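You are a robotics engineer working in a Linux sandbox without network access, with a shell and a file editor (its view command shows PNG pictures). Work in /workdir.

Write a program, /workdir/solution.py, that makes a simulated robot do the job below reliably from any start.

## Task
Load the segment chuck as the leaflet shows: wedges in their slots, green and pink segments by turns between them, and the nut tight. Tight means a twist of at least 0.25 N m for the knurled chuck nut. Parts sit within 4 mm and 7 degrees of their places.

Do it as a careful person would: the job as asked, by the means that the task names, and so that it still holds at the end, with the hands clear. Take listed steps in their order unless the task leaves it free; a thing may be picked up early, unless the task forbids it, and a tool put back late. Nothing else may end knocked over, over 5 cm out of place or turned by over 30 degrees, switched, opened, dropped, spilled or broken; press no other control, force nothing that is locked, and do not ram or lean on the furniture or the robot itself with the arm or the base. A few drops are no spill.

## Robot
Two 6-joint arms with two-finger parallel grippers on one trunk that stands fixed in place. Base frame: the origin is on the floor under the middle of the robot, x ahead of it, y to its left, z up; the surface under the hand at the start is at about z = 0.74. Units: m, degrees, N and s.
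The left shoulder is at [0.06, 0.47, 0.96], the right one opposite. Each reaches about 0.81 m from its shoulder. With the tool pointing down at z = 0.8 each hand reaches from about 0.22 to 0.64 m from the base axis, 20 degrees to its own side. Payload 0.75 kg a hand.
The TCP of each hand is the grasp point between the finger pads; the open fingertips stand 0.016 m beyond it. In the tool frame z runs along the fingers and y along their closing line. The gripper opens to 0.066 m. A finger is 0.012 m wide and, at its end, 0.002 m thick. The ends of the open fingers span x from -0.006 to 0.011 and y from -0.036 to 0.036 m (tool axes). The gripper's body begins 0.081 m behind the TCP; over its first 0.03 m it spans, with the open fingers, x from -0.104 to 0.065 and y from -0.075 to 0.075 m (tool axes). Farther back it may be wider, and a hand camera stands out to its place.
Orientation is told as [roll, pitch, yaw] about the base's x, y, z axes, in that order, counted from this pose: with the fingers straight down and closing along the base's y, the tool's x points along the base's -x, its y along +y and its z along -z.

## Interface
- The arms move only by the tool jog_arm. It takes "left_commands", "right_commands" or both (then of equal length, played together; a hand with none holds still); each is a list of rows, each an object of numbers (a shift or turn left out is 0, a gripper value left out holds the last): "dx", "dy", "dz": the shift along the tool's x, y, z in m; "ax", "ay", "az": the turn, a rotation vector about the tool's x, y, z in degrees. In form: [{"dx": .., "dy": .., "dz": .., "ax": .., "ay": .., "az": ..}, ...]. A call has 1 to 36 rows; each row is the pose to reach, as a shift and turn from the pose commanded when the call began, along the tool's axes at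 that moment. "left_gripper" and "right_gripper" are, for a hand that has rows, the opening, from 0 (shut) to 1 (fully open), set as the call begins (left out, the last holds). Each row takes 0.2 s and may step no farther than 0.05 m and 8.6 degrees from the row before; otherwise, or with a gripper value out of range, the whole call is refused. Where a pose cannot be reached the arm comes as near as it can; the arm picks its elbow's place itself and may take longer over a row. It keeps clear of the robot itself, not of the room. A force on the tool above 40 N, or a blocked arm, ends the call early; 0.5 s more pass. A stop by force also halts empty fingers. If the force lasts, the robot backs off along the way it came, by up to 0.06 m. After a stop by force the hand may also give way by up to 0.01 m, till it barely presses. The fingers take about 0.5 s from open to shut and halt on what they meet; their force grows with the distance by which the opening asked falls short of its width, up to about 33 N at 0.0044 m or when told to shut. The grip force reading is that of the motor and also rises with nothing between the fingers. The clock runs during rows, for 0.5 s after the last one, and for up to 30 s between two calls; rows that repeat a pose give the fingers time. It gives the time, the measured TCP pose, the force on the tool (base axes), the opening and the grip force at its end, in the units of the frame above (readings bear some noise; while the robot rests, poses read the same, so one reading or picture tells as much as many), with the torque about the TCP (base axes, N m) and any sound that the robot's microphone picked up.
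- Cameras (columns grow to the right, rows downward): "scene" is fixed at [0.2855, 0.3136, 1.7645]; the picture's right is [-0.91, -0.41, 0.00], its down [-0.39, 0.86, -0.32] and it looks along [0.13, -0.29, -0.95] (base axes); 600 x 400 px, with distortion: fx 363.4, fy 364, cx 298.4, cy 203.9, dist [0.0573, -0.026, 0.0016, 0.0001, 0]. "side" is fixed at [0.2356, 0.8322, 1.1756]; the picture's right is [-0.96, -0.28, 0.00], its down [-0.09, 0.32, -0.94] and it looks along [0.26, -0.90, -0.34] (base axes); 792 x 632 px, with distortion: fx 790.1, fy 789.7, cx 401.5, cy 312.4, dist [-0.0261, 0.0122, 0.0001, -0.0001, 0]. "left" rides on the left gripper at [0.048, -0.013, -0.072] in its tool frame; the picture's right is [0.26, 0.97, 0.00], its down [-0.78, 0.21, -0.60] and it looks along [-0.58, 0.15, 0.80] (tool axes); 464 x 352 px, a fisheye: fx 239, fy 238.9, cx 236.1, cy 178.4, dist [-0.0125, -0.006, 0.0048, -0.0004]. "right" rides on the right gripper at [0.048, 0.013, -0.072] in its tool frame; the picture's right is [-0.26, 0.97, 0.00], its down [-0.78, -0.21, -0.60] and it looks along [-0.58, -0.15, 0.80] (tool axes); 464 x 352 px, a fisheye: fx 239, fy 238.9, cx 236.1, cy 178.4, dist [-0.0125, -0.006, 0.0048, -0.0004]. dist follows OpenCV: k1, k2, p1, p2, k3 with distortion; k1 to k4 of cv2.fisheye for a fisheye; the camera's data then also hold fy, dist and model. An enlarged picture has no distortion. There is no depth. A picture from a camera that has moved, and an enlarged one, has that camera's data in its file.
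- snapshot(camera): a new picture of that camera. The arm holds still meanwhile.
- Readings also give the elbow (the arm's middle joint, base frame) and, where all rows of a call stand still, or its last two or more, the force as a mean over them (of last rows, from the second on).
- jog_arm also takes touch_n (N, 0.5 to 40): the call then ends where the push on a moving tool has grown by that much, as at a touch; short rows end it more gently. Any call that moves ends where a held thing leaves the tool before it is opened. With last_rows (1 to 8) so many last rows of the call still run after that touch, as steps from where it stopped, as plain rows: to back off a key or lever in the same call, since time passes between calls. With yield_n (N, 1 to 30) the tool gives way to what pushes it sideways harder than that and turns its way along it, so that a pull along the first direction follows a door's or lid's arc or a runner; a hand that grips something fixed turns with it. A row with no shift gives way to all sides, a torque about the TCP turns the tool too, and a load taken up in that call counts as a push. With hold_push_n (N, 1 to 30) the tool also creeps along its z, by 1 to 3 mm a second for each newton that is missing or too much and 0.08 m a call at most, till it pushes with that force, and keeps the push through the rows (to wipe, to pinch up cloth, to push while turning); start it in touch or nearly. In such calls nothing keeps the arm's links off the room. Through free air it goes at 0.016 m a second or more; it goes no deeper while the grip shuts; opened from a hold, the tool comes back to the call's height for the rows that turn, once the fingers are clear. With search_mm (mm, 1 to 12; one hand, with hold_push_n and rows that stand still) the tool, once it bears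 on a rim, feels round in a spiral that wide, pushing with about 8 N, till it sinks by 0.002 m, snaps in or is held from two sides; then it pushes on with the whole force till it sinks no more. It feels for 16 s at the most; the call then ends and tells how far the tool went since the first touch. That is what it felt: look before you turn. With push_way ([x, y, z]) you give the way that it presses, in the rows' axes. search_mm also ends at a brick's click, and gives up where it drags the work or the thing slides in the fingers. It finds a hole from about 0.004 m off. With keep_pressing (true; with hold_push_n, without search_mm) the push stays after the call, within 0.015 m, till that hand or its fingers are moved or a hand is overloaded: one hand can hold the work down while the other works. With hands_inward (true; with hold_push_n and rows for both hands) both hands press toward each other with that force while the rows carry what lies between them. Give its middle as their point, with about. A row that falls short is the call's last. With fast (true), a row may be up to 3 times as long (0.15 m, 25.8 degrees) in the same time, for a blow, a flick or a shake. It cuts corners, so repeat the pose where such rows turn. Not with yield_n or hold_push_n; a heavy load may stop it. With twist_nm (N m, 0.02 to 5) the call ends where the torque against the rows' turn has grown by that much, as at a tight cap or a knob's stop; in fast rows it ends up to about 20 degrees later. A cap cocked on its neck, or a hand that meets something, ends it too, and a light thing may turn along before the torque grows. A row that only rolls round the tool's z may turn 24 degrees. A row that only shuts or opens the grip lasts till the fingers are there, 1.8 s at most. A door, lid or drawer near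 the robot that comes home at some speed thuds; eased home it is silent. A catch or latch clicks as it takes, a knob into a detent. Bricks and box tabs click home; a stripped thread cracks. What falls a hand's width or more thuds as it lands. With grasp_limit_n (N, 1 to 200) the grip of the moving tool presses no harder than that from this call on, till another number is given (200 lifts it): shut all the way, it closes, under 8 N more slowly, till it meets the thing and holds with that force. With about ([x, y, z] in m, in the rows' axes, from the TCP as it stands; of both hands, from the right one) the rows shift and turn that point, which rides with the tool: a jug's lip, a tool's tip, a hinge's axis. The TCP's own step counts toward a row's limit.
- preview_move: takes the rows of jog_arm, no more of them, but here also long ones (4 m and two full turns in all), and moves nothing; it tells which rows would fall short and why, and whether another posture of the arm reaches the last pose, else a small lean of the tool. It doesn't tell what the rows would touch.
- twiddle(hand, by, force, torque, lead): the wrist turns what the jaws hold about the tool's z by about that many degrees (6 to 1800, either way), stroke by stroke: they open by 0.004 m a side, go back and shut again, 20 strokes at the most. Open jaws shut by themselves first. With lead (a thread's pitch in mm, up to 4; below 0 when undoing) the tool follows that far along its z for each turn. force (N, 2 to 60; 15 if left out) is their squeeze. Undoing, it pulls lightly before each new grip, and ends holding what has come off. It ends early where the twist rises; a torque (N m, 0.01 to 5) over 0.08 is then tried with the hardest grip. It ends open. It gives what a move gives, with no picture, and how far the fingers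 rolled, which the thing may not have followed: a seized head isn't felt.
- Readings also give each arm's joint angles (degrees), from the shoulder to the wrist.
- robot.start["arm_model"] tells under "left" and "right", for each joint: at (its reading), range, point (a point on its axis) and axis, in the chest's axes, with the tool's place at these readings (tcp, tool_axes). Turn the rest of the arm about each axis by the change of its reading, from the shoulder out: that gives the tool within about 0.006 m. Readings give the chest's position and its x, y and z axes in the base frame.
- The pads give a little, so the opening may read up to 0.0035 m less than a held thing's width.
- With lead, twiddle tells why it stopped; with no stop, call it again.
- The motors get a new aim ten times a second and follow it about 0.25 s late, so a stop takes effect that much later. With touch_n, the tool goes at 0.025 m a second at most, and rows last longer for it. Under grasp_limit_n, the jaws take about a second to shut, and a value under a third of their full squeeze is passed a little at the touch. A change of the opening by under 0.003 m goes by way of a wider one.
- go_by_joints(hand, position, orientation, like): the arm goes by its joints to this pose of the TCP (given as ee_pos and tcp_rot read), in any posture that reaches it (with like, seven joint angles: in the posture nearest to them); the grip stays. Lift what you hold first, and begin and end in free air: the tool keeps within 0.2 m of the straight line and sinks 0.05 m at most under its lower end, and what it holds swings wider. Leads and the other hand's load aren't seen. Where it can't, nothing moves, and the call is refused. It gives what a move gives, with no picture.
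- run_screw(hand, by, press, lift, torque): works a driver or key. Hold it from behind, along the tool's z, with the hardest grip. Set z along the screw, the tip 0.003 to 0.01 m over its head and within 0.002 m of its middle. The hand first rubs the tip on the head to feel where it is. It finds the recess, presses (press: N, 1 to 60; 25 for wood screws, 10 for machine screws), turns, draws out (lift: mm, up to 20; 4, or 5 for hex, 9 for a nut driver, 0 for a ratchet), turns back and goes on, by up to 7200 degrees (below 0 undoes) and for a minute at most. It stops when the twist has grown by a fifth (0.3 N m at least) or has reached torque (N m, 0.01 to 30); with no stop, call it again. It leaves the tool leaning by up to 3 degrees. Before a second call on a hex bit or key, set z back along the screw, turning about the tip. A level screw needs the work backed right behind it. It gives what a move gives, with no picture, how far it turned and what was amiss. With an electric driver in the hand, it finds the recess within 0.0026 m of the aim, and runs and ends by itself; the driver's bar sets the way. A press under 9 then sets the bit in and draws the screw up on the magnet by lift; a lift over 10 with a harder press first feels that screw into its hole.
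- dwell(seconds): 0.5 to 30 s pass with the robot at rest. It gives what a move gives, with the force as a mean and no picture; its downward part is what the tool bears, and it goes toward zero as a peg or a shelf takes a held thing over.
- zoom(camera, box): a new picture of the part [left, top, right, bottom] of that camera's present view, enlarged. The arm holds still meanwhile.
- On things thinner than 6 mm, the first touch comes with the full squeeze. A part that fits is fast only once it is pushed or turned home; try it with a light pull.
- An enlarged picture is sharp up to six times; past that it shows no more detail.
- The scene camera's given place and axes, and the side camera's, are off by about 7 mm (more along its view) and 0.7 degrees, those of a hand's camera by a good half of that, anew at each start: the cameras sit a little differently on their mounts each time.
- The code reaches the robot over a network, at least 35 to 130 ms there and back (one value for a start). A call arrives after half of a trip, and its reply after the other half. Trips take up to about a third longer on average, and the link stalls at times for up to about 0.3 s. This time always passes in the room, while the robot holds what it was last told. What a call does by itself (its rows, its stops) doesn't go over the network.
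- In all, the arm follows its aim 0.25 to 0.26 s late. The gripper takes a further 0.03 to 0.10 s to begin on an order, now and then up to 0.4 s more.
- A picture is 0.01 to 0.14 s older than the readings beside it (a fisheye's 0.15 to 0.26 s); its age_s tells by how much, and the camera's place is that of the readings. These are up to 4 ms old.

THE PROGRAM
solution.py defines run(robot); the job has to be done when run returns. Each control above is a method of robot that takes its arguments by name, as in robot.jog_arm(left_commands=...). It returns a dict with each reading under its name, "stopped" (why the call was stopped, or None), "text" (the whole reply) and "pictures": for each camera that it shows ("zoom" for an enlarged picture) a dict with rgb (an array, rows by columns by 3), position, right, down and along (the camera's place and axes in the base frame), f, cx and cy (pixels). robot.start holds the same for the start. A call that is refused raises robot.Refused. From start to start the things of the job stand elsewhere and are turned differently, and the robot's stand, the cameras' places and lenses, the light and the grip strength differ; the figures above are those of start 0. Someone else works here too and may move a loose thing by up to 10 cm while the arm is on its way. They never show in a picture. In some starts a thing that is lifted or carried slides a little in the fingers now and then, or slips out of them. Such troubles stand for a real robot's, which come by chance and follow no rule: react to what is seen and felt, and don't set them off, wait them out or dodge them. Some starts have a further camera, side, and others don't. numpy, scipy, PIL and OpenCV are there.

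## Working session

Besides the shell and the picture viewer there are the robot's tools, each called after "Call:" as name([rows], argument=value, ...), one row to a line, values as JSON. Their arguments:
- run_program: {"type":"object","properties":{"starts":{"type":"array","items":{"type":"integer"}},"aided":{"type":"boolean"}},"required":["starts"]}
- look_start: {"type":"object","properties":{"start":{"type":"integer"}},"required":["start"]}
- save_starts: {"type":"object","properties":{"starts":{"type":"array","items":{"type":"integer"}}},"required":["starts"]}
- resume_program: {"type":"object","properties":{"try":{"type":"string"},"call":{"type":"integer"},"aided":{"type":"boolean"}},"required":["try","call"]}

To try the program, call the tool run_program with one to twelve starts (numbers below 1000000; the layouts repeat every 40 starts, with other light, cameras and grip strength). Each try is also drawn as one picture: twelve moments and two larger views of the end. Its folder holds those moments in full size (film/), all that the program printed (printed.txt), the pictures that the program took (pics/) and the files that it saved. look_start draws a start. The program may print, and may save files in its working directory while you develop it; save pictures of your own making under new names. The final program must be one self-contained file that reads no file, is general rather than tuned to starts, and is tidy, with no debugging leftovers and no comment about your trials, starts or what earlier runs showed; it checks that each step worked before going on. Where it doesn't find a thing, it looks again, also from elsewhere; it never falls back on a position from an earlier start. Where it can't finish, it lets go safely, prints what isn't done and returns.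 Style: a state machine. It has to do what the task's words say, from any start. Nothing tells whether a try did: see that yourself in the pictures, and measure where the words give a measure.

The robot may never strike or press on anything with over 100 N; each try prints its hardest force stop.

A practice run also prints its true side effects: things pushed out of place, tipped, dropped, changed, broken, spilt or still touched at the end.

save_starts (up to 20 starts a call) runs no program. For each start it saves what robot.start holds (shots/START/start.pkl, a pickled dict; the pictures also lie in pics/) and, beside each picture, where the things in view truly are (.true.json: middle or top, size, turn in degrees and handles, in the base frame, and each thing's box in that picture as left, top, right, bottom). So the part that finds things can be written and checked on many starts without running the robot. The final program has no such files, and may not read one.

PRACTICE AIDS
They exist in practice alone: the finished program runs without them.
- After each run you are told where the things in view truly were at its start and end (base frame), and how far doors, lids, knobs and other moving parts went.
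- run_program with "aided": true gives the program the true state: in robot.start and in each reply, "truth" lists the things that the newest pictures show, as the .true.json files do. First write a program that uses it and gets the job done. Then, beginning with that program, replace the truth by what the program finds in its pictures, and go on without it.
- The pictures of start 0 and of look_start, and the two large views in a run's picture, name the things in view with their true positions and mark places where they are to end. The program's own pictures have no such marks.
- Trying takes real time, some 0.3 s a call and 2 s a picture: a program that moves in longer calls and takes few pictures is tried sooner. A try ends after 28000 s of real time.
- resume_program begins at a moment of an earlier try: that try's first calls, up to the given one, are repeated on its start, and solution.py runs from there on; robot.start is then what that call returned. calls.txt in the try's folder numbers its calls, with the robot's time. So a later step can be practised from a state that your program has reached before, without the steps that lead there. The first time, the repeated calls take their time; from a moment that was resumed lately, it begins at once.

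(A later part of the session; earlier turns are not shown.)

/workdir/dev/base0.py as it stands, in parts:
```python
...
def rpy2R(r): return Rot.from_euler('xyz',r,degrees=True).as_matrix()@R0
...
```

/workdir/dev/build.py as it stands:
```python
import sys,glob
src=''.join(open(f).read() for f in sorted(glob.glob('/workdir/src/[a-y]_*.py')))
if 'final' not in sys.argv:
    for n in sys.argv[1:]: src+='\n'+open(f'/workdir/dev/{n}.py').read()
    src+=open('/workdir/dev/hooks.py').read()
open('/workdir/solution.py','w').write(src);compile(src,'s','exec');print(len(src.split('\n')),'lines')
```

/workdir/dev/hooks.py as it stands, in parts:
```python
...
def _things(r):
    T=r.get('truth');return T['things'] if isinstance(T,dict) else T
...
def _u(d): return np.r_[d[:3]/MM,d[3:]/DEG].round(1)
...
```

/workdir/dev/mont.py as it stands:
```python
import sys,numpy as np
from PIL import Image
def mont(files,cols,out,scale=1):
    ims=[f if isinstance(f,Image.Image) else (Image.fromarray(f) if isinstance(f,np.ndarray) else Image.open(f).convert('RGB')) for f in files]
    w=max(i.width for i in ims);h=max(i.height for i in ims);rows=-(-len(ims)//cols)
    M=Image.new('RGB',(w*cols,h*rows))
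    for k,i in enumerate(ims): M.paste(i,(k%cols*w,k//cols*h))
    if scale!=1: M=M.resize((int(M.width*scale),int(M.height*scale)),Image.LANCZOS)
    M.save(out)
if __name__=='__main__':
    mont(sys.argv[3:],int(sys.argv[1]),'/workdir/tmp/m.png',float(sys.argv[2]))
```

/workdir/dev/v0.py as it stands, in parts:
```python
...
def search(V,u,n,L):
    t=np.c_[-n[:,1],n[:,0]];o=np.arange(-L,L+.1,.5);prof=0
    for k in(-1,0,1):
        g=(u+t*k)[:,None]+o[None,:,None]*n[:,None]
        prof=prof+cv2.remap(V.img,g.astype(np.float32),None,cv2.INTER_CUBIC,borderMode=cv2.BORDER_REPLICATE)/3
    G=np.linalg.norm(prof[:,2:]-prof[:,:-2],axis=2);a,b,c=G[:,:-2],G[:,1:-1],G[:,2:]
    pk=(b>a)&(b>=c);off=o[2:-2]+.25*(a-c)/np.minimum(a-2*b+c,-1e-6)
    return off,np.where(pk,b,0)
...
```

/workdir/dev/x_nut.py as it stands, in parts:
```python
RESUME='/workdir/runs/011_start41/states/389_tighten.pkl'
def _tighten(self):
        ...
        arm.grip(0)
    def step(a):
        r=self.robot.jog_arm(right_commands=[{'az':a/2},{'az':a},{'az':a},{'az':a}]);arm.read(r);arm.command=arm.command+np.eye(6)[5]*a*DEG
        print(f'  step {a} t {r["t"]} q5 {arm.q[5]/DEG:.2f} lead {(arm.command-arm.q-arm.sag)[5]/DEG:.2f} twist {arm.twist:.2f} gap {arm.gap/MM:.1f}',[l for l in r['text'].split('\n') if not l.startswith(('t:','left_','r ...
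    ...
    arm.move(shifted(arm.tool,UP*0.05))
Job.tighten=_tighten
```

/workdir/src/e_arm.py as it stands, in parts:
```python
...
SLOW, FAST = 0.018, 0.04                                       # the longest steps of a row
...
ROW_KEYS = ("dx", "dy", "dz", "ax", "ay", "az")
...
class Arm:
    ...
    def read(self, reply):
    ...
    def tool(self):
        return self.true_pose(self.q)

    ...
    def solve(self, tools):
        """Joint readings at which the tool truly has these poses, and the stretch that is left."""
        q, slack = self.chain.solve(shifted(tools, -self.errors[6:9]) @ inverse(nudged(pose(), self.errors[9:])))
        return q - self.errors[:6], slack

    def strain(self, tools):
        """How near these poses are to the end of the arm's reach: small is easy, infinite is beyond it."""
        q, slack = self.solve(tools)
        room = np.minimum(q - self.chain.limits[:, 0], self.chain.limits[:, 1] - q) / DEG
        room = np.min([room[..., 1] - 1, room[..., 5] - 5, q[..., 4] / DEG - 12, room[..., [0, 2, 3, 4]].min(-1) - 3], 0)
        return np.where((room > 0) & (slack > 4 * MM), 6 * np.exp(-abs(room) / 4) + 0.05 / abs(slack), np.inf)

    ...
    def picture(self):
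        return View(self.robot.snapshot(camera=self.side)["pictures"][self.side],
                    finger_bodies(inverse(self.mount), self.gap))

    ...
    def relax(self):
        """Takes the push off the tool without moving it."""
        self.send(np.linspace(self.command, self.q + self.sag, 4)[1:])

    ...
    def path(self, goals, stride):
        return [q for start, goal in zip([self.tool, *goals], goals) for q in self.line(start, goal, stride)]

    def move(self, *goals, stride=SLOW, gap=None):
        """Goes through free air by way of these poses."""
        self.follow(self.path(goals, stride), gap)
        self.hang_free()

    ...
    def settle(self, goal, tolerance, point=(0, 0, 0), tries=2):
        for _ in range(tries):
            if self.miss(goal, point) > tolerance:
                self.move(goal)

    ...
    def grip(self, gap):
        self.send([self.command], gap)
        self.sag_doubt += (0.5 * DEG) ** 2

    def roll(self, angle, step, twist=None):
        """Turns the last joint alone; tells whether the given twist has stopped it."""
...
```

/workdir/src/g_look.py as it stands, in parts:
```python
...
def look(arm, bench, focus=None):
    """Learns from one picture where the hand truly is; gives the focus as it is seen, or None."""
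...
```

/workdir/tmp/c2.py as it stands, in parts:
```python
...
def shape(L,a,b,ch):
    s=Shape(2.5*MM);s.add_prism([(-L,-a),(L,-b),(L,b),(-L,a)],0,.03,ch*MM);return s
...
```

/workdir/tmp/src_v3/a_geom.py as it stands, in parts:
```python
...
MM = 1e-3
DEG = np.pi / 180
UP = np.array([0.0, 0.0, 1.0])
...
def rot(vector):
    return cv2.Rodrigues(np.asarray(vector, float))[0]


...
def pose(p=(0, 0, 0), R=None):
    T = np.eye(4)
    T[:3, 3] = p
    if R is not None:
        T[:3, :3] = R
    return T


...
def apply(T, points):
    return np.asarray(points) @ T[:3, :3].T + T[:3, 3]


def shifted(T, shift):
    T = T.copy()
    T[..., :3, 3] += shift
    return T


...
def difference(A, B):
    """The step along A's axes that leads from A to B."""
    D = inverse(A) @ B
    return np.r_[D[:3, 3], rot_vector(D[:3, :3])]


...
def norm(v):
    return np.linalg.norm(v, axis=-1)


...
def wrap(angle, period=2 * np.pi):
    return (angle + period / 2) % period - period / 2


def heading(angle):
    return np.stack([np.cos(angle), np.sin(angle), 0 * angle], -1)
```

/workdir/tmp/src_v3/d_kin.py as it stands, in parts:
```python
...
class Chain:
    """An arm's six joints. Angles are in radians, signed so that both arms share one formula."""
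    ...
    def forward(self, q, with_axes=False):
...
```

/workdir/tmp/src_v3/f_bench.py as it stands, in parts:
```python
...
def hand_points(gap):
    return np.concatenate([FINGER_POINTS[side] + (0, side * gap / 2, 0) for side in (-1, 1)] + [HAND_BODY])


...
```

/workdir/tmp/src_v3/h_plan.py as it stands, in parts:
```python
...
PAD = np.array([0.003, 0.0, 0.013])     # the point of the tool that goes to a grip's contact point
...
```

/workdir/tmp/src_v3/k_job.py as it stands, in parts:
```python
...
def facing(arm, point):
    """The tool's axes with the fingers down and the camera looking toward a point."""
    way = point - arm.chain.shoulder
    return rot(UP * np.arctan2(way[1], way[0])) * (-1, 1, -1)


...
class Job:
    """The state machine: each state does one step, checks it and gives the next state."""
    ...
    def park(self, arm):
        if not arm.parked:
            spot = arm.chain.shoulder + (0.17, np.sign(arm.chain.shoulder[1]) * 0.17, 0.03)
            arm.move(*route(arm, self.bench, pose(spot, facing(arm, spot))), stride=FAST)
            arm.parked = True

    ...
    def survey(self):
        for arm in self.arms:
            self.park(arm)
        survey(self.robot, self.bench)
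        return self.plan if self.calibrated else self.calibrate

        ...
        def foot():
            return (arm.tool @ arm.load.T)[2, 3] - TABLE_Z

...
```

```bash
cd /workdir && python3 - <<'E'
import pickle,glob,numpy as np
for f in sorted(glob.glob('runs/0*/log.pkl')):
    try: L=pickle.load(open(f,'rb'))
    except Exception as e: print(f,e);continue
    o=[]
    for s in('left','right'):
        try:
            g=[r[s+'_grip_force'] for n,k,r in L if s+'_grip_force' in r and r[s+'_grip_force']>10]
            o.append(round(np.median(g),1) if g else None)
        except Exception as e: o.append('?')
    print(f,o)
E
grep -n -B12 -A6 'fell short' runs/011_start63/out.txt | cut -c1-260; python3 - <<'E'
import pickle
L=pickle.load(open('/workdir/runs/011_start63/log.pkl','rb'))
for n,k,r in L[-3:]:
    if 'text' in r: print(n,[l for l in r['text'].split('\n') if not l.startswith(('right_','chest'))][:14])
E
```

```text
runs/007_start40/log.pkl [np.float64(33.0), np.float64(33.0)]
runs/007_start41/log.pkl [np.float64(32.0), np.float64(32.0)]
runs/007_start53/log.pkl [np.float64(32.0), np.float64(32.0)]
runs/007_start63/log.pkl [None, np.float64(21.0)]
runs/010_start40/log.pkl [np.float64(33.0), np.float64(33.0)]
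runs/010_start41/log.pkl [np.float64(32.0), np.float64(32.0)]
runs/010_start53/log.pkl [None, np.float64(32.0)]
runs/010_start63/log.pkl [np.float64(21.0), np.float64(21.0)]
runs/011_start40/log.pkl [np.float64(33.0), np.float64(33.0)]
runs/011_start41/log.pkl [np.float64(32.0), np.float64(31.9)]
runs/011_start53/log.pkl [np.float64(32.0), np.float64(32.0)]
runs/011_start63/log.pkl [np.float64(20.9), np.float64(21.1)]
runs/012_start41/log.pkl [None, np.float64(32.0)]
runs/013_start41/log.pkl [None, np.float64(31.3)]
256-    mv c237 59r to [303.  -66.  155.6] err [1.8 4.  1.6] dq [-68.2 -22.9  30.9  83.9 -16.1 208.7] eq [ 0.2  -0.69  1.03  0.61 -0.24 -0.15] F [-1.1, 3.9, -2.0] g 25.9 foot 82.1
257-  look 57 c238 l load 0.85 [ 1.9  3.8  1.2  3.2 -0.7  0.7] cam [ 1.2 -2.  -1.4 -0.5 -0.   0.1] ch0.80/216 we0.94/46 we0.92/71 we0.80/53 pi0.89/43 nu0.91/131 0.5s
258-    mv c239 6r to [300.9 -68.9 129.3] err [-1.1  0.3  0.2] dq [ 0.4  3.4 -1.9 -3.7 -0.   3. ] eq [-0.26 -0.06  0.22  0.75  0.15 -0.75] F [-1.2, 4.5, -1.7] g 25.9 foot 56.2
259-  look 58 c240 l load 0.78 [-0.1 -2.8  0.6 -2.1 -0.   0.1] SLID cam [ 0.9 -0.6 -0.8 -0.2  0.   0.2] ch0.73/246 we0.95/27 we0.86/95 we0.85/78 pl0.92/31 nu0.88/131 0.3s
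260-    mv c241 3r to [303.7 -69.5 128.4] err [ 1.6 -0.3  0.4] dq [-0.2 -0.1  1.6  3.7 -1.6 -3.6] eq [ 0.24  0.04 -0.22 -0.46 -0.13  0.26] F [1.8, -6.2, -3.3] g 25.9 foot 56.2
261-  look 59 c242 l load 0.85 [ 0.2 -0.5  0.  -0.4 -0.1  0.1] cam [ 0.5 -0.7 -0.2 -0.2 -0.2 -0.1] ch0.74/244 we0.80/44 we0.86/95 we0.84/69 pl0.93/26 nu0.85/131 0.3s
262-    mv c243 7r to [303.9 -67.  117.3] err [-0.  -1.5  3.3] dq [-0.   0.6  2.4  3.4 -2.3 -3.4] eq [-0.01 -0.21 -0.27 -0.28  0.04  0.26] F [1.7, -6.9, -3.5] g 25.9 foot 45.1
263-  look 60 c244 l load 0.84 [-0.2 -0.2  0.2 -0.1  0.1  0. ] cam [ 0.1 -0.2  0.4 -0.2 -0.   0. ] ch0.70/256 we0.88/33 we0.85/95 we0.82/84 nu0.84/131 0.3s
264-    mv c245 2r to [304.8 -65.7 113.9] err [0.9 0.  0. ] dq [-0.   0.2  0.3  0.6 -0.1 -0.6] eq [ 0.04  0.05 -0.01  0.32 -0.01 -0.37] F [0.8, -1.5, -0.6] g 25.9 foot 42.0
265-    mv c246 2r to [304.3 -65.6 113.4] err [0.3 0.2 0.2] dq [-0.   0.   0.  -0.3 -0.   0.3] eq [ 0.05 -0.05  0.06  0.01 -0.05  0.34] F [0.4, 0.9, -3.5] g 25.9 foot 41.5
266-    mv c247 4r to [304.5 -65.2 102.3] err [ 0.6  0.5 -1.1] dq [-0.   1.1  0.2  1.1 -0.8 -1.8] eq [ 0.03  0.16 -0.08  0.07  0.17  0.01] F [0.6, -0.8, -1.4] g 25.9 foot 30.4
267-    mv c248 4r to [303. -66.  95.] err [-0.9 -0.2  0.3] dq [-0.   0.8  0.2  0.8 -0.9 -1.2] eq [-0.09  0.01 -0.17 -0.39  0.26  0.61] F [-0.5, 1.8, 0.0] g 25.9 foot 23.0
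268:the left arm fell short
269-== recover t=417.2 c249 
jog_arm ['t: 414.4', 'left_ee_pos: [0.298, -0.0708, 0.8401]', 'left_tcp_rot: [-1.6, 41.0, 148.3]', 'left_force: [0.6, -0.8, -1.4]', 'left_moment: [-0.03, -0.04, 0.03]', 'left_finger_gap: 0.0259', 'left_grip_force: 21.4', 'left_joint angles: [75.5, 40.1, 0.0, 82.2, -50.3, 38.1, -100.2]', 'left_elbow: [0.1212, 0.2394, 1.1489]', "left joints allow a turn about the tool's z of: [70.0, -270.0]"]
jog_arm ['t: 415.8', 'left_ee_pos: [0.2964, -0.0716, 0.8328]', 'left_tcp_rot: [-1.6, 40.8, 148.0]', 'left_force: [-0.5, 1.8, 0.0]', 'left_moment: [-0.07, 0.05, 0.01]', 'left_finger_gap: 0.0259', 'left_grip_force: 21.5', 'left_joint angles: [75.6, 40.9, 0.0, 82.2, -50.7, 37.5, -99.7]', 'left_elbow: [0.121, 0.237, 1.1493]', "left joints allow a turn about the tool's z of: [70.0, -270.0]"]
jog_arm ['t: 417.2', 'left_ee_pos: [0.2973, -0.0724, 0.828]', 'left_tcp_rot: [-1.4, 41.1, 148.3]', 'left_force: [-0.9, 2.9, 4.4]', 'left_moment: [0.09, 0.07, 0.01]', 'left_finger_gap: 0.0259', 'left_grip_force: 20.8', 'left_joint angles: [75.6, 41.5, 0.0, 82.2, -51.9, 37.0, -98.2]', 'left_elbow: [0.1214, 0.233, 1.1453]', "left hand out of reach, approached as far as the arm can: row 4 (row 4: the arm would meet the robot's body; short by 0.003 m and 0.0 degrees)", "left joints allow a turn about the tool's z of: [70.0, 0.0]"]
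```

```bash
cd /workdir && python3 - <<'E'
s=open('dev/x_nut.py').read()
a=s.index("    def step(a):");b=s.index("Job.tighten")
s=s[:a]+'''    def past():
        arm.picture();y=[t for t in _things(_S['lastpic']) if t['name'].startswith('knurl')][0]['yaw']
        return wrap((-104-y)*DEG)/DEG
    def regrip(x,depth,limit,q5):
        arm.grip(0.056);arm.roll(q5*DEG-arm.q[5],24*DEG);look(arm,bench,nut)
        goal=pose(nut.T[:3,3]+UP*(0.016+depth),rot(np.cross(arm.tool[:3,2],-UP))@arm.tool[:3,:3])@pose((-x,0,0))
        arm.settle(goal,0.8*MM,PAD,3)
        r=self.robot.jog_arm(right_commands=[{'az':0.}]*5,right_gripper=0.,grasp_limit_n=limit);arm.read(r)
        return goal
    arm.roll(45*DEG-arm.q[5],24*DEG);print('past',past())
    for rep,(x,depth) in enumerate([(0,6),(2.85,6),(2.5,-2),(0,-2),(4,-5),(-3,-2)]*2):
        goal=regrip(x*MM,depth*MM,20,-60+rep*7)
        g0=arm.gap;T0=arm.tool;p0=past();out=[]
        for k in range(6):
            r=self.robot.jog_arm(right_commands=[{'az':a} for a in (2.5,5,7.5,10,10)],about=[x*MM,0,0]);arm.read(r)
            arm.command=arm.chain.solve(arm.chain.forward(arm.command)@pose((x*MM,0,0),rot(UP*10*DEG))@pose((-x*MM,0,0)))[0]
            out.append(f'{arm.twist:.2f}/{arm.gap/MM:.1f}')
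        p1=past()
        print('X',x,depth,'miss',_u(difference(goal,T0))[:3],'grip',r['right_grip_force'],f'gap {g0/MM:.1f} from {p0:.0f} to {p1:.0f}',*out,'shift',_u(difference(T0@pose((x*MM,0,0)),arm.tool@pose((x*MM,0,0))))[:3])
        arm.relax()
        regrip(0,6*MM,200,30);arm.roll((10-p1)*DEG,8*DEG)
    arm.grip(0.058)
    arm.move(shifted(arm.tool,UP*0.05))
'''+s[b:]
open('dev/x_nut.py','w').write(s)
E
python3 dev/build.py truth_survey x_nut
```

```text
1722 lines
```

Call:
resume_program(try="011_start41", call=389, aided=true)

```text
start 41: the program ran to its end; ended at 1105 s after 318 calls; force stops 0; side effects: none; picture: runs/014_start41/film.png
truly, at the start (base frame, m): chuck body middle [0.411, 0.049, 0.787], turned -140.0 degrees; brass wedge middle [0.537, -0.132, 0.755], turned -158.0 degrees; coarse grinding segment middle [0.528, 0.222, 0.782], turned -90.0 degrees; brass wedge middle [0.522, -0.195, 0.755], turned 5.0 degrees; fine grinding segment middle [0.395, 0.255, 0.782], turned -167.0 degrees; brass wedge middle [0.595, -0.293, 0.755], turned -13.0 degrees; coarse grinding segment middle [0.529, 0.29, 0.782], turned 180.0 degrees; brass wedge middle [0.411, -0.134, 0.755], turned -1.0 degrees; fine grinding segment middle [0.293, 0.243, 0.782], turned 167.0 degrees; brass wedge middle [0.373, -0.208, 0.755], turned -68.0 degrees; coarse grinding segment middle [0.522, 0.392, 0.782], turned -153.0 degrees; brass wedge middle [0.467, -0.29, 0.755], turned -148.0 degrees; fine grinding segment middle [0.423, 0.382, 0.782], turned -167.0 degrees; clamp plate middle [0.3, 0.425, 0.753], turned -27.0 degrees; thrust collar middle [0.469, -0.385, 0.744], turned -14.0 degrees; knurled chuck nut middle [0.271,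 -0.228, 0.749], turned 66.0 degrees
truly, at the end (base frame, m): chuck body middle [0.358, 0.005, 0.787], turned -142.0 degrees; brass wedge middle [0.307, -0.034, 0.771], turned -142.0 degrees; coarse grinding segment middle [0.311, 0.066, 0.798], turned 128.0 degrees; brass wedge middle [0.409, 0.043, 0.771], turned 37.0 degrees; fine grinding segment middle [0.406, -0.056, 0.798], turned -52.0 degrees; brass wedge middle [0.35, 0.068, 0.771], turned 98.0 degrees; coarse grinding segment middle [0.329, -0.067, 0.798], turned -113.0 degrees; brass wedge middle [0.417, -0.019, 0.771], turned -22.0 degrees; fine grinding segment middle [0.389, 0.076, 0.798], turned 67.0 degrees; brass wedge middle [0.366, -0.058, 0.771], turned -82.0 degrees; coarse grinding segment middle [0.435, 0.015, 0.798], turned 8.0 degrees; brass wedge middle [0.299, 0.029, 0.771], turned 158.0 degrees; fine grinding segment middle [0.281, -0.007, 0.798], turned -172.0 degrees; clamp plate middle [0.358, 0.005, 0.799], turned 139.0 degrees; thrust collar middle [0.359, 0.005, 0.816], turned -53.0 degrees; knurled chuck nut middle [0.358, 0.005, 0.83], turned -128.0 degrees
.4 shift [-2.4 -2.6  0.2]
X 2.5 -2 miss [-1.6  0.1 -1.6] grip 20.4 gap 41.4 from 11 to 48 0.24/41.4 0.12/40.7 0.35/40.2 0.42/40.2 0.42/40.5 0.37/41.2 shift [-1.2 -4.1  0.1]
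X 0 -2 miss [0.1 0.3 0.4] grip 19.7 gap 40.7 from 11 to 57 0.16/40.3 0.26/40.3 0.41/40.3 0.44/40.3 0.47/40.4 0.40/41.1 shift [-0.2 -0.1 -0.1]
X 4 -5 miss [-0.   0.   2.3] grip 19.2 gap 38.2 from 17 to 54 0.19/37.4 0.34/37.4 0.42/37.4 0.48/38.3 0.41/38.9 0.30/38.9 shift [0.1 0.2 0.6]
X -3 -2 miss [-0.3  0.9 -0.5] grip 18.6 gap 40.5 from 22 to 50 0.34/40.5 0.39/40.5 0.36/40.5 0.15/39.6 0.32/39.0 0.43/38.2 shift [4.1 6.  0. ]
```

```bash
cd /workdir; grep -E '^X|^past|!!|Error' runs/014_start41/out.txt | cut -c1-220
```

```text
past 13.999999999999995
X 0 6 miss [ 0.6 -0.3  1.4] grip 18.5 gap 41.5 from 14 to 47 0.20/40.3 0.27/40.3 0.34/40.3 0.41/40.3 0.43/40.7 0.28/40.7 shift [1.2 3.8 0.2]
X 2.85 6 miss [ 0.4 -0.2 -0.6] grip 20.2 gap 40.3 from 11 to 54 0.24/40.3 0.36/40.3 0.41/40.3 0.43/40.3 0.45/41.1 0.25/41.4 shift [-1.5 -0.9 -0. ]
X 2.5 -2 miss [-0.8  0.1 -0.3] grip 18.3 gap 40.2 from 20 to 52 0.26/40.2 0.35/40.2 0.39/40.3 0.45/41.0 0.28/41.5 0.10/40.8 shift [-0.4 -1.1 -0.9]
X 0 -2 miss [-0.2  0.4  0.7] grip 17.5 gap 40.5 from 21 to 60 0.31/40.5 0.40/40.7 0.47/40.8 0.47/40.9 0.52/41.1 0.01/40.5 shift [ 1.4  3.8 -0.1]
X 4 -5 miss [-1.2  0.4  1.2] grip 19.1 gap 39.5 from 14 to 51 0.18/39.7 0.14/38.5 0.32/38.3 0.41/38.2 0.46/38.6 0.38/38.9 shift [-2.7 -5.8 -0.3]
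X -3 -2 miss [ 1.   0.1 -0.4] grip 19.1 gap 40.6 from 23 to 65 0.21/39.7 0.34/39.4 0.43/39.6 0.44/39.7 0.27/39.3 0.62/39.3 shift [ 1.5  5.5 -0.2]
X 0 6 miss [1.9 0.4 2.9] grip 18.5 gap 40.5 from 11 to 44 0.22/40.5 0.34/40.5 0.32/40.9 0.24/40.1 0.26/39.6 0.31/38.9 shift [ 2.4  8.  -0.6]
X 2.85 6 miss [ 0.1  0.3 -0.5] grip 17.9 gap 41.4 from 11 to 49 0.23/41.4 0.30/41.4 0.26/41.6 0.06/40.3 0.42/40.3 0.44/40.4 shift [-2.4 -2.6  0.2]
X 2.5 -2 miss [-1.6  0.1 -1.6] grip 20.4 gap 41.4 from 11 to 48 0.24/41.4 0.12/40.7 0.35/40.2 0.42/40.2 0.42/40.5 0.37/41.2 shift [-1.2 -4.1  0.1]
X 0 -2 miss [0.1 0.3 0.4] grip 19.7 gap 40.7 from 11 to 57 0.16/40.3 0.26/40.3 0.41/40.3 0.44/40.3 0.47/40.4 0.40/41.1 shift [-0.2 -0.1 -0.1]
X 4 -5 miss [-0.   0.   2.3] grip 19.2 gap 38.2 from 17 to 54 0.19/37.4 0.34/37.4 0.42/37.4 0.48/38.3 0.41/38.9 0.30/38.9 shift [0.1 0.2 0.6]
X -3 -2 miss [-0.3  0.9 -0.5] grip 18.6 gap 40.5 from 22 to 50 0.34/40.5 0.39/40.5 0.36/40.5 0.15/39.6 0.32/39.0 0.43/38.2 shift [4.1 6.  0. ]
```

```bash
cd /workdir
python3 - <<'E'
import pickle,numpy as np,glob,json
np.set_printoptions(precision=2,suppress=True,linewidth=200)
for s in list(range(0,40,3))+[1,13,23]:
    st=pickle.load(open(f'shots/{s}/start.pkl','rb'));p=st['pictures']['scene']
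    print(s,np.array(p['position']),np.array(p['along']),p['rgb'].shape,round(p['f']),'side' in st['pictures'])
for s in(40,41,53,63):
    P=pickle.load(open(f'runs/011_start{s}/survey.pkl','rb'));p=P[0]['pictures']['scene']
    print(s,np.array(p['position']),np.array(p['along']),p['rgb'].shape,round(p['f']),[ (z['pictures']['zoom']['rgb'].shape[:2],round(z['pictures']['zoom']['f'])) for z in P[1:3]])
E
```

```text
0 [0.29 0.31 1.76] [ 0.13 -0.29 -0.95] (400, 600, 3) 363 True
3 [ 0.23 -0.19  1.85] [ 0.19  0.1  -0.98] (400, 600, 3) 479 True
6 [0.15 0.36 1.81] [ 0.19 -0.21 -0.96] (400, 600, 3) 347 True
9 [ 0.19 -0.42  1.78] [ 0.17  0.3  -0.94] (400, 600, 3) 401 True
12 [ 0.26 -0.21  1.77] [ 0.21  0.3  -0.93] (400, 600, 3) 347 True
15 [ 0.47 -0.17  1.84] [-0.07  0.19 -0.98] (400, 600, 3) 344 True
18 [0.4  0.07 1.87] [ 0.   -0.01 -1.  ] (400, 600, 3) 466 True
21 [0.15 0.07 1.82] [ 0.21 -0.13 -0.97] (400, 600, 3) 335 True
24 [ 0.46 -0.23  1.84] [-0.06  0.21 -0.98] (400, 600, 3) 324 True
27 [ 0.66 -0.14  1.81] [-0.25  0.15 -0.96] (400, 600, 3) 403 True
30 [ 0.25 -0.14  1.84] [ 0.2   0.06 -0.98] (400, 600, 3) 452 True
33 [ 0.7  -0.14  1.83] [-0.3   0.17 -0.94] (400, 600, 3) 428 True
36 [0.19 0.35 1.81] [ 0.22 -0.27 -0.94] (400, 600, 3) 383 True
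39 [ 0.24 -0.29  1.82] [ 0.27  0.23 -0.94] (400, 600, 3) 417 True
1 [0.66 0.01 1.84] [-0.28  0.04 -0.96] (400, 600, 3) 513 True
13 [0.49 0.14 1.88] [-0.12 -0.05 -0.99] (400, 600, 3) 454 True
23 [ 0.2  -0.34  2.12] [ 0.22  0.22 -0.95] (400, 600, 3) 511 True
40 [0.28 0.21 1.8 ] [ 0.17 -0.24 -0.96] (400, 600, 3) 440 [((396, 600), 1256), ((396, 600), 1250)]
41 [0.56 0.39 1.81] [-0.2  -0.3  -0.93] (400, 600, 3) 406 [((396, 600), 1161), ((396, 600), 1156)]
53 [ 0.65 -0.14  1.83] [-0.26  0.18 -0.95] (400, 600, 3) 351 [((396, 600), 1007), ((396, 600), 1000)]
63 [ 0.71 -0.04  1.83] [-0.2   0.03 -0.98] (400, 600, 3) 524 [((396, 600), 1493), ((396, 600), 1488)]
```

```bash
cd /workdir && cat > dev/x_prev.py <<'E'
def _prev(self):
    res=[];rng=np.random.default_rng(0)
    for arm in self.arms:
        self.park(self.arms[1-self.arms.index(arm)])
        sg=np.sign(arm.chain.shoulder[1])
        home=pose((.33,sg*.1,.95),facing(arm,np.array((.33,sg*.1,.95))));arm.move(home,stride=FAST)
        n=0
        while n<150:
            p=np.array((rng.uniform(.16,.36),rng.uniform(-.2,.55)*sg,.75));lean=rng.choice([0,15,30,45,56])*DEG;az=rng.uniform(-80,80)*DEG
            R=rot(np.cross(UP,heading(np.array(az)))*-lean)@facing(arm,p)@rot(UP*rng.uniform(-160,160)*DEG)
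            top=pose(p+UP*.2,R);low=pose(p,R)
            if not np.isfinite(arm.strain(np.array([top,low]))).all(): continue
            qa,qb=arm.command,arm.chain.solve(top)[0]
            S=arm.chain.forward(qa);way=[arm.chain.forward(qa+(qb-qa)*k/4) for k in range(1,5)]+[pose(p+UP*h,R) for h in np.arange(.18,-.001,-.01)]
            rows=[dict(zip(ROW_KEYS,map(float,np.r_[d[:3],d[3:]/DEG]))) for T in way for d in [difference(S,T)]]
            try: r=self.robot.preview_move(**{arm.side+'_commands':rows});t=r['text']
            except self.robot.Refused as e: t='REFUSED '+str(e)
            res.append((arm.side,p,R,t));n+=1
    pickle.dump(res,open('prev.pkl','wb'))
Job.survey=_prev
E
python3 dev/build.py truth_survey x_prev
```

```text
1694 lines
```

Call:
run_program(starts=[63], aided=true)

```text
start 63: the program ran to its end; ended at 46 s after 304 calls; force stops 0; side effects: none; picture: runs/015_start63/film.png
truly, at the start (base frame, m): chuck body middle [0.546, -0.062, 0.787], turned -84.0 degrees; brass wedge middle [0.603, -0.256, 0.755], turned -27.0 degrees; coarse grinding segment middle [0.661, 0.132, 0.782], turned 178.0 degrees; brass wedge middle [0.678, -0.27, 0.755], turned 2.0 degrees; fine grinding segment middle [0.496, 0.148, 0.782], turned 151.0 degrees; brass wedge middle [0.64, -0.438, 0.755], turned 14.0 degrees; coarse grinding segment middle [0.566, 0.211, 0.782], turned 166.0 degrees; brass wedge middle [0.393, -0.224, 0.755], turned 14.0 degrees; fine grinding segment middle [0.501, 0.234, 0.782], turned 178.0 degrees; brass wedge middle [0.501, -0.335, 0.755], turned -45.0 degrees; coarse grinding segment middle [0.682, 0.269, 0.782], turned -159.0 degrees; brass wedge middle [0.605, -0.344, 0.755], turned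 -34.0 degrees; fine grinding segment middle [0.567, 0.344, 0.782], turned 86.0 degrees; clamp plate middle [0.35, 0.182, 0.753], turned 38.0 degrees; thrust collar middle [0.692, -0.17, 0.744], turned -16.0 degrees; knurled chuck nut middle [0.381, -0.332, 0.749], turned 99.0 degrees
truly, at the end (base frame, m): chuck body middle [0.546, -0.062, 0.787], turned -84.0 degrees; brass wedge middle [0.603, -0.256, 0.755], turned -27.0 degrees; coarse grinding segment middle [0.661, 0.132, 0.782], turned 178.0 degrees; brass wedge middle [0.678, -0.27, 0.755], turned 2.0 degrees; fine grinding segment middle [0.496, 0.148, 0.782], turned 151.0 degrees; brass wedge middle [0.64, -0.438, 0.755], turned 14.0 degrees; coarse grinding segment middle [0.566, 0.211, 0.782], turned 166.0 degrees; brass wedge middle [0.393, -0.224, 0.755], turned 14.0 degrees; fine grinding segment middle [0.501, 0.234, 0.782], turned 178.0 degrees; brass wedge middle [0.501, -0.335, 0.755], turned -45.0 degrees; coarse grinding segment middle [0.682, 0.269, 0.782], turned -159.0 degrees; brass wedge middle [0.605, -0.344, 0.755], turned -34.0 degrees; fine grinding segment middle [0.567, 0.344, 0.782], turned 86.0 degrees; clamp plate middle [0.35, 0.182, 0.753], turned 38.0 degrees; thrust collar middle [0.692, -0.17, 0.744], turned -16.0 degrees; knurled chuck nut middle [0.381, -0.332, 0.749], turned 99.0 degrees
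```

```bash
cd /workdir && python3 - <<'E'
import pickle,re,collections
R=pickle.load(open('runs/015_start63/prev.pkl','rb'))
c=collections.Counter(re.sub(r'[-\d.]+','#',t)[:260] for _,_,_,t in R)
for k,v in c.most_common(8): print(v,k)
print([t for _,_,_,t in R if 'body' in t][0][:900])
E
```

```text
121 every row is in reach
13 left hand would fall short: row #, #, #, #, #, #, #, #, #, # (row #: the arm would meet the robot's body; short by # m and # degrees; no clear posture reaches the last pose from here)
12 right hand would fall short: row #, #, #, #, #, #, #, #, #, #, # (row #: the arm would meet the robot's body; short by # m and # degrees; no clear posture reaches the last pose from here)
9 right hand would fall short: row #, #, #, #, #, #, #, #, #, #, #, #, #, #, #, #, #, #, #, # (row #: the arm would meet the robot's body; short by # m and # degrees; no clear posture reaches the last pose from here)
9 right hand would fall short: row #, #, #, #, #, #, #, #, #, # (row #: the arm would meet the robot's body; short by # m and # degrees; no clear posture reaches the last pose from here)
7 left hand would fall short: row #, #, #, #, # (row #: the arm would meet the robot's body; short by # m and # degrees; no clear posture reaches the last pose from here; it does with the tool turned by [#, #, #] degrees about the base axes)
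7 left hand would fall short: row #, #, #, #, #, #, #, #, #, #, # (row #: the arm would meet the robot's body; short by # m and # degrees; no clear posture reaches the last pose from here)
7 right hand would fall short: row #, #, #, #, #, #, #, #, #, #, #, # (row #: the arm would meet the robot's body; short by # m and # degrees; no clear posture reaches the last pose from here)
left hand would fall short: row 11, 12, 13, 14, 15, 16, 17, 18, 19, 20, 21, 22, 23 (row 11: the arm would meet the robot's body; short by 0.011 m and 0.0 degrees; no clear posture reaches the last pose from here)
```

```bash
cd /workdir && cat > tmp/keep.py <<'E'
import sys;sys.path.insert(0,'dev')
from ld import *
import re
R=pickle.load(open('runs/015_start63/prev.pkl','rb'))
H=np.arange(.18,-.001,-.01);D=[]
for side,p,Rm,t in R:
    if 'every row' in t: D.append((side,p,Rm,None));continue
    m=re.search(r'fall short: row ([\d, ]+) \(row \d+: (.*?); short by ([\d.]+)',t)
    if not m or 'body' not in m[2]: print(t[:150]);continue
    rows=[int(x) for x in m[1].split(',')]
    if rows[0]<=5 or rows[-1]!=23: continue
    D.append((side,p,Rm,H[rows[0]-5]+min(float(m[3]),.01)))
print(len(D))
P=hand_points(.066)
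L=sorted([(round(p[0],3),round(p[1],2),round(np.degrees(np.arccos(-Rm[2,2]))),round(-Rm[0,2],2),round(Rm[0,0],2),h if h is None else round(.75+h,3)) for s,p,Rm,h in D if Rm[2,2]<-.999],key=lambda r:r[0])
for l in L: print(*l)
pickle.dump(D,open('tmp/keep.pkl','wb'))
E
python3 tmp/keep.py
```

```text
left hand would fall short: row 15, 16, 17, 18, 19, 20, 21, 22, 23 (row 15: joint 6 at its end (1 is at the shoulder); short by 0.011 m and 0.0 degree
left hand would fall short: row 13, 14, 15, 16, 17, 18, 19, 20, 21, 22, 23 (row 13: joint 6 at its end (1 is at the shoulder); short by 0.01 m and 0.0
left hand would fall short: row 17, 18, 19, 20, 21, 22, 23 (row 17: joint 6 at its end (1 is at the shoulder); short by 0.011 m and 0.0 degrees; anoth
left hand would fall short: row 6, 7, 8, 9, 10, 11, 12, 13, 14, 15, 16, 17, 18, 19, 20, 21, 22, 23 (row 6: joint 6 at its end (1 is at the shoulder); 
left hand would fall short: row 8, 9, 10, 11, 12, 13, 14, 15, 16, 17, 18, 19, 20, 21, 22, 23 (row 8: joint 6 at its end (1 is at the shoulder); short 
left hand would fall short: row 6, 7, 8, 9, 10, 11, 12, 13, 14, 15, 16, 17, 18, 19, 20, 21, 22, 23 (row 6: joint 6 at its end (1 is at the shoulder); 
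left hand would fall short: row 7, 8, 9, 10, 11, 12, 13, 14, 15, 16, 17, 18, 19, 20, 21, 22, 23 (row 7: joint 6 at its end (1 is at the shoulder); sho
left hand would fall short: row 5, 6, 7, 8, 9, 10, 11, 12, 13, 14, 15, 16, 17, 18, 19, 20, 21, 22, 23 (row 5: joint 6 at its end (1 is at the shoulder
left hand would fall short: row 4, 5, 6, 7, 8, 9, 10, 11, 12, 13, 14, 15, 16, 17, 18, 19, 20, 21, 22, 23 (row 4: joint 6 at its end (1 is at the shoul
left hand would fall short: row 4, 5, 6, 7, 8, 9, 10, 11, 12 (row 4: joint 6 at its end (1 is at the shoulder); short by 0.008 m and 24.0 degrees; ano
left hand would fall short: row 6, 7, 8, 9, 10, 11, 12, 13, 14, 15, 16, 17, 18, 19, 20, 21, 22, 23 (row 6: joint 6 at its end (1 is at the shoulder); 
left hand would fall short: row 9, 10, 11, 12, 13, 14, 15, 16, 17, 18, 19, 20, 21, 22, 23 (row 9: joint 6 at its end (1 is at the shoulder); short by 
left hand would fall short: row 7, 8, 9, 10, 11, 12, 13, 14, 15, 16, 17, 18, 19, 20, 21, 22, 23 (row 7: joint 6 at its end (1 is at the shoulder); sho
left hand would fall short: row 15, 16, 17, 18, 19, 20, 21, 22, 23 (row 15: joint 6 at its end (1 is at the shoulder); short by 0.01 m and 0.0 degrees
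left hand would fall short: row 4, 5, 6, 7, 8, 9, 10, 11, 12, 13, 14, 15, 16, 17, 18, 19, 20, 21, 22, 23 (row 4: joint 6 at its end (1 is at the shoul
left hand would fall short: row 4, 5, 6, 7, 8, 9, 10, 11, 12, 13, 14, 15, 16, 17, 18, 19, 20, 21, 22, 23 (row 4: joint 6 at its end (1 is at the shoul
left hand would fall short: row 10, 11, 12, 13, 14, 15, 16, 17, 18, 19, 20, 21, 22, 23 (row 10: joint 6 at its end (1 is at the shoulder); short by 0.
left hand would fall short: row 8, 9, 10, 11, 12, 13, 14, 15, 16, 17, 18, 19, 20, 21, 22, 23 (row 8: joint 6 at its end (1 is at the shoulder); short 
right hand would fall short: row 5, 6, 7, 8, 9, 10, 11, 12, 13, 14, 15, 16, 17, 18, 19, 20, 21, 22, 23 (row 5: joint 6 at its end (1 is at the shoulde
right hand would fall short: row 9, 10, 11, 12, 13, 14, 15, 16, 17, 18, 19, 20, 21, 22, 23 (row 9: joint 6 at its end (1 is at the shoulder); short by
right hand would fall short: row 9, 10, 11, 12, 13, 14, 15, 16, 17, 18, 19, 20, 21, 22, 23 (row 9: joint 6 at its end (1 is at the shoulder); short by
right hand would fall short: row 11, 12, 13, 14, 15, 16, 17, 18, 19, 20, 21, 22, 23 (row 11: joint 6 at its end (1 is at the shoulder); short by 0.009
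right hand would fall short: row 4, 5, 6, 7, 8, 9, 10, 11, 12, 13, 14, 15, 16, 17, 18, 19, 20, 21, 22, 23 (row 4: joint 6 at its end (1 is at the shou
right hand would fall short: row 16, 17, 18, 19, 20, 21, 22, 23 (row 16: joint 6 at its end (1 is at the shoulder); short by 0.011 m and 0.0 degrees; 
right hand would fall short: row 13, 14, 15, 16, 17, 18, 19, 20, 21, 22, 23 (row 13: joint 6 at its end (1 is at the shoulder); short by 0.011 m and 1
right hand would fall short: row 4, 5, 6, 7, 8, 9, 10, 11, 12, 13, 14, 15, 16, 17, 18, 19, 20, 21, 22, 23 (row 4: joint 6 at its end (1 is at the shou
right hand would fall short: row 14, 15, 16, 17, 18, 19, 20, 21, 22, 23 (row 14: joint 6 at its end (1 is at the shoulder); short by 0.009 m and 0.0 d
right hand would fall short: row 10, 11, 12, 13, 14, 15, 16, 17, 18, 19, 20, 21, 22, 23 (row 10: joint 6 at its end (1 is at the shoulder); short by 0
right hand would fall short: row 20, 21, 22, 23 (row 20: joint 6 at its end (1 is at the shoulder); short by 0.006 m and 0.0 degrees; another posture 
257
0.165 0.29 0 -0.0 1.0 0.85
0.172 -0.22 0 -0.0 0.05 0.849
0.178 0.08 0 -0.0 -0.83 0.844
0.188 0.05 0 -0.0 -0.17 0.844
0.193 0.1 0 -0.0 -0.0 0.846
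0.203 0.07 0 -0.0 -1.0 0.758
0.209 0.03 0 -0.0 0.97 0.79
0.222 -0.15 0 -0.0 -0.57 0.815
0.223 -0.06 0 -0.0 -0.43 0.814
0.231 0.23 0 -0.0 -0.17 0.799
0.239 0.39 0 -0.0 -0.71 None
0.24 0.02 0 -0.0 0.05 0.755
0.248 0.52 0 -0.0 -0.91 None
0.248 -0.1 0 -0.0 -0.4 None
0.249 -0.13 0 -0.0 0.88 None
0.253 0.42 0 -0.0 0.13 None
0.257 0.47 0 -0.0 -0.92 None
0.266 -0.15 0 -0.0 -0.97 None
0.271 0.41 0 -0.0 -0.63 None
0.275 -0.38 0 -0.0 -0.49 None
0.275 0.03 0 -0.0 0.97 None
0.282 -0.2 0 -0.0 -0.89 None
0.283 -0.25 0 -0.0 -0.96 None
0.285 -0.21 0 -0.0 0.02 None
0.287 0.17 0 -0.0 -1.0 None
0.288 -0.06 0 -0.0 -0.76 None
0.289 0.26 0 -0.0 0.93 None
0.289 -0.36 0 -0.0 -0.39 None
0.291 0.32 0 -0.0 -0.04 None
0.292 -0.2 0 -0.0 0.96 None
0.294 0.52 0 -0.0 -0.38 None
0.297 -0.54 0 -0.0 -0.88 None
0.299 -0.04 0 -0.0 -0.98 None
0.3 -0.41 0 -0.0 0.21 None
0.302 0.15 0 -0.0 0.83 None
0.302 0.43 0 -0.0 -0.84 None
0.306 0.19 0 -0.0 -0.76 None
0.306 -0.08 0 -0.0 0.86 None
0.309 0.44 0 -0.0 0.34 None
0.309 -0.0 0 -0.0 -0.65 None
0.318 0.26 0 -0.0 -0.13 None
0.322 -0.24 0 -0.0 0.32 None
0.328 0.03 0 -0.0 -0.96 None
0.333 -0.36 0 -0.0 0.91 None
0.335 0.47 0 -0.0 -0.73 None
0.336 -0.29 0 -0.0 1.0 None
0.337 0.23 0 -0.0 0.81 None
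0.343 0.25 0 -0.0 -0.63 None
0.346 0.15 0 -0.0 -0.82 None
0.346 -0.04 0 -0.0 0.03 None
0.352 0.25 0 -0.0 0.8 None
0.353 0.22 0 -0.0 -0.74 None
0.356 0.43 0 -0.0 0.94 None
0.359 0.04 0 -0.0 0.91 None
0.359 0.39 0 -0.0 0.73 None
0.359 -0.12 0 -0.0 0.48 None
```

```bash
cd /workdir && sed -i "s/if not m or 'body' not in m\[2\]: print(t\[:150\]);continue/if not m: continue/; /^for l in L/d" tmp/keep.py && cat >> tmp/keep.py <<'E'
st=pickle.load(open('shots/23/start.pkl','rb'));ch=Chain(st['arm_model']['left'],st['chest position']);print(ch.hand,ch.shoulder)
from scipy.optimize import least_squares
def dist(T,x0,z0,pts):
    W=apply(T,pts);d=np.c_[W[:,0]-x0,W[:,2]-z0]
    return np.where((d>0).all(1),norm(d),d.max(1)).min()
for name,pts in (('hand',P),('shut',hand_points(0)),):
    lim=[pose(p+UP*h,Rm) for s,p,Rm,h in D if h is not None];free=[pose(p,Rm) for s,p,Rm,h in D if h is None]
    f=least_squares(lambda x:[dist(T,x[0],x[1],pts)-x[2] for T in lim],[.19,.83,.0],loss='soft_l1',f_scale=.005)
    r=f.fun/MM;print(name,f.x/MM,np.percentile(r,[0,5,25,50,75,95,100]),'free',np.sort([dist(T,*f.x[:2],pts)-f.x[2] for T in free])[:8]/MM)
for s in range(0,40,5):
    st=pickle.load(open(f'shots/{s}/start.pkl','rb'));print(st['chest position'],np.array(st['arm_model']['left']['point'][1]))
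E
python3 tmp/keep.py
```

```text
278
0.1997493679589501 [0.06 0.47 0.96]
hand [ 1287.06  1939.74 -1110.98] [-28.76 -11.57  -5.44  -0.22   6.71  54.46  83.48] free [-10.85 -10.31  -8.72  -8.35  -7.61  -5.63  -5.05  -4.92]
shut [ 533.84 1182.47 -347.74] [-38.77 -17.6  -11.41  -0.79  12.28  63.04  81.92] free [-20.87 -20.33 -18.73 -18.36 -17.63 -15.06 -14.93 -13.33]
[-0.0001, -0.0001, 0.9601] [0.06 0.47 0.  ]
[-0.0002, 0.0, 0.9601] [0.06 0.47 0.  ]
[0.0001, -0.0, 0.9601] [0.06 0.47 0.  ]
[0.0001, -0.0001, 0.9602] [0.06 0.47 0.  ]
[-0.0002, 0.0, 0.96] [0.06 0.47 0.  ]
[0.0, -0.0, 0.96] [0.06 0.47 0.  ]
[-0.0002, -0.0, 0.9599] [0.06 0.47 0.  ]
[-0.0001, 0.0001, 0.96] [0.06 0.47 0.  ]
```

```bash
cd /workdir && cat > tmp/keep2.py <<'E'
import sys;sys.path.insert(0,'dev')
from ld import *
D=pickle.load(open('tmp/keep.pkl','rb'))
from scipy.optimize import least_squares
pts=hand_points(.066)
def dist(T,x0,z0,arg=False):
    W=apply(T,pts);d=np.c_[W[:,0]-x0,W[:,2]-z0];d=np.where((d>0).all(1),norm(d),d.max(1))
    return pts[d.argmin()] if arg else d.min()
lim=[pose(p+UP*h,Rm) for s,p,Rm,h in D if h is not None];free=[pose(p,Rm) for s,p,Rm,h in D if h is None]
for m in (0,.005,.015):
    f=least_squares(lambda x:[dist(T,x[0],x[1])-m for T in lim],[.19,.83],loss='soft_l1',f_scale=.002)
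    r=f.fun/MM;print(m,f.x/MM,np.percentile(r,[0,5,25,50,75,95,100]),'free',np.sort([dist(T,*f.x[:2])-m for T in free])[:8]/MM)
for i in np.argsort(-r)[:22]: T=lim[i];print(round(r[i],1),T[:3,3]/MM,'z',T[:3,2],'x',T[:3,0],dist(T,*f.x,True)/MM)
E
python3 tmp/keep2.py
```

```text
0 [178.61 828.16] [-31.29 -11.22  -5.37  -0.53   7.3   64.09 115.91] free [-13.39 -12.85 -11.26 -10.88 -10.14  -7.58  -7.45  -5.98]
0.005 [172.94 823.9 ] [-30.62 -11.71  -6.1   -0.52   6.57  65.08 117.91] free [-12.71 -12.17 -10.58 -10.21  -9.47  -6.9   -6.77  -5.77]
0.015 [166.73 814.14] [-34.41 -13.19  -6.37  -0.61   6.33  66.56 119.26] free [-16.51 -15.96 -14.   -13.26 -13.23 -10.57 -10.31  -9.1 ]
119.3 [355.65 242.4  930.  ] z [ 0.53 -0.64 -0.56] x [ 0.26  0.75 -0.61] [ 25. -79. -75.]
94.8 [332.76 326.18 907.  ] z [ 0.59 -0.38 -0.71] x [ 0.44  0.89 -0.12] [-25. -79. -75.]
89.9 [325.52 441.39 905.  ] z [ 0.59 -0.39 -0.71] x [ 0.26  0.92 -0.29] [ 25. -79. -75.]
89.7 [298.25 484.73 915.  ] z [ 0.44  0.55 -0.71] x [ 0.39 -0.83 -0.41] [ 31.  69. -44.]
81.1 [192.24  65.26 930.  ] z [ 0.15 -0.69 -0.71] x [ 0.83 -0.3   0.47] [ -2.2 -34.9  16. ]
75.4 [ 331.97 -340.4   888.  ] z [ 0.63  0.53 -0.56] x [-0.16 -0.61 -0.77] [ 25.  79. -75.]
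71.9 [359.02 511.71 820.  ] z [ 0.5  -0.06 -0.87] x [-0.22  0.96 -0.19] [ 25.  -79.  -87.5]
67.1 [218.68 142.43 918.  ] z [ 0.21 -0.68 -0.71] x [0.96 0.29 0.01] [ -2.2 -34.9  16. ]
66.4 [ 301.16 -321.32  900.  ] z [ 0.49  0.67 -0.56] x [ 0.18 -0.71 -0.68] [ 25.  79. -75.]
64.1 [204.49 218.31 929.  ] z [ 0.17 -0.81 -0.56] x [ 0.68  0.51 -0.53] [ 31. -69. -44.]
63.1 [ 240.95 -491.51  913.  ] z [ 0.63  0.33 -0.71] x [-0.32  0.94  0.15] [-30. -69. -44.]
60.3 [296.21 504.86 890.  ] z [ 0.66  0.25 -0.71] x [ 0.18 -0.97 -0.17] [ 25.  79. -75.]
54.9 [ 224.59 -484.47  920.  ] z [ 0.47 -0.68 -0.56] x [-0.46 -0.73  0.5 ] [-30.  69. -44.]
51.2 [305.49   4.44 879.  ] z [ 0.58  0.59 -0.56] x [-0.78  0.23 -0.57] [ 71. -30. -78.]
51.2 [ 272.63 -532.04  896.  ] z [ 0.71 -0.04 -0.71] x [-0.13 -0.99 -0.07] [ 31.  69. -44.]
50.6 [ 208.02 -531.02  900.  ] z [ 0.2  -0.46 -0.87] x [-0.01 -0.88  0.47] [-2.2 34.9 16. ]
47.1 [ 219.25 -344.02  910.  ] z [ 0.31  0.77 -0.56] x [-0.76  0.56  0.34] [-30. -69. -44.]
45.8 [272.68 502.42 890.  ] z [ 0.67 -0.22 -0.71] x [ 0.24 -0.84  0.49] [-30.  69. -44.]
43.1 [ 228.07 -471.71  888.  ] z [ 0.28 -0.65 -0.71] x [ 0.88  0.46 -0.07] [-17.8 -69.  -44. ]
41.6 [224.83 337.93 864.  ] z [ 0.5  -0.02 -0.87] x [ 0.82 -0.31  0.48] [-9.13 43.45 -5.  ]
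39.2 [ 178.97 -528.01  900.  ] z [ 0.4   0.29 -0.87] x [-0.68  0.73 -0.07] [  7.9 -34.9  16. ]
38.5 [293.19 375.54 840.  ] z [ 0.44 -0.23 -0.87] x [0.68 0.71 0.16] [-30. -69. -44.]
```

```bash
cd /workdir && cat >> tmp/keep2.py <<'E'
print()
pts=np.array([(x,s*y,z) for x,y,z in [(0,35,16),(25,79,-75),(-25,79,-75),(71,30,-66),(-115,28,-98)] for s in(-1,1)])*MM
def d2(T):
    W=apply(T,pts);return np.maximum(W[:,0]-.185,W[:,2]-.83).min()
def wr(s,T): return norm(T[:3,3]-.2*T[:3,2]-(.06,.47 if s=='left' else -.47,.96))
L=[(d2(pose(p+UP*h,Rm)),wr(s,pose(p+UP*h,Rm))) for s,p,Rm,h in D if h is not None];L=np.array(L)/MM
print('limit, wrist>300',np.sort(L[L[:,1]>300,0])[::-1][:25]);print('wrist',np.sort(L[L[:,0]>20,1]))
print('free',np.sort([d2(T) for T in free])[:40]/MM)
print('63',d2(pose((0.2973,-0.0724,0.828),rpy2R([-1.4,41.1,148.3])))/MM)
E
python3 tmp/keep2.py | tail -6
```

```text
limit, wrist>300 [70.12 32.47 19.93 18.6  15.23 15.03 14.37 13.05 11.85 10.59  8.77  7.99  6.95  6.74  6.03  4.76  3.07  2.96  2.89  2.6   1.98  1.51  1.11  0.79  0.64]
wrist [117.78 118.59 126.96 129.38 130.37 130.83 139.87 150.86 151.79 152.13 152.51 152.56 154.07 155.19 158.3  160.19 161.43 162.77 163.34 165.01 167.19 170.68 177.98 181.74 183.04 189.84 202.97 209.17
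 213.4  229.27 246.08 247.   280.41 306.57 380.5 ]
free [-19.77 -14.   -13.96 -12.87 -10.31  -6.88  -6.29  -5.95  -5.56  -5.    -5.    -4.9   -3.02  -2.61  -2.39  -1.49  -0.27   2.66   3.89   4.24   5.21   5.5    5.71   5.76   6.11   6.73   7.38   7.64
   7.66   8.47   8.52   8.61   9.     9.07  10.34  15.15  15.8   16.93  18.    18.  ]
63 -4.286499026727952
```

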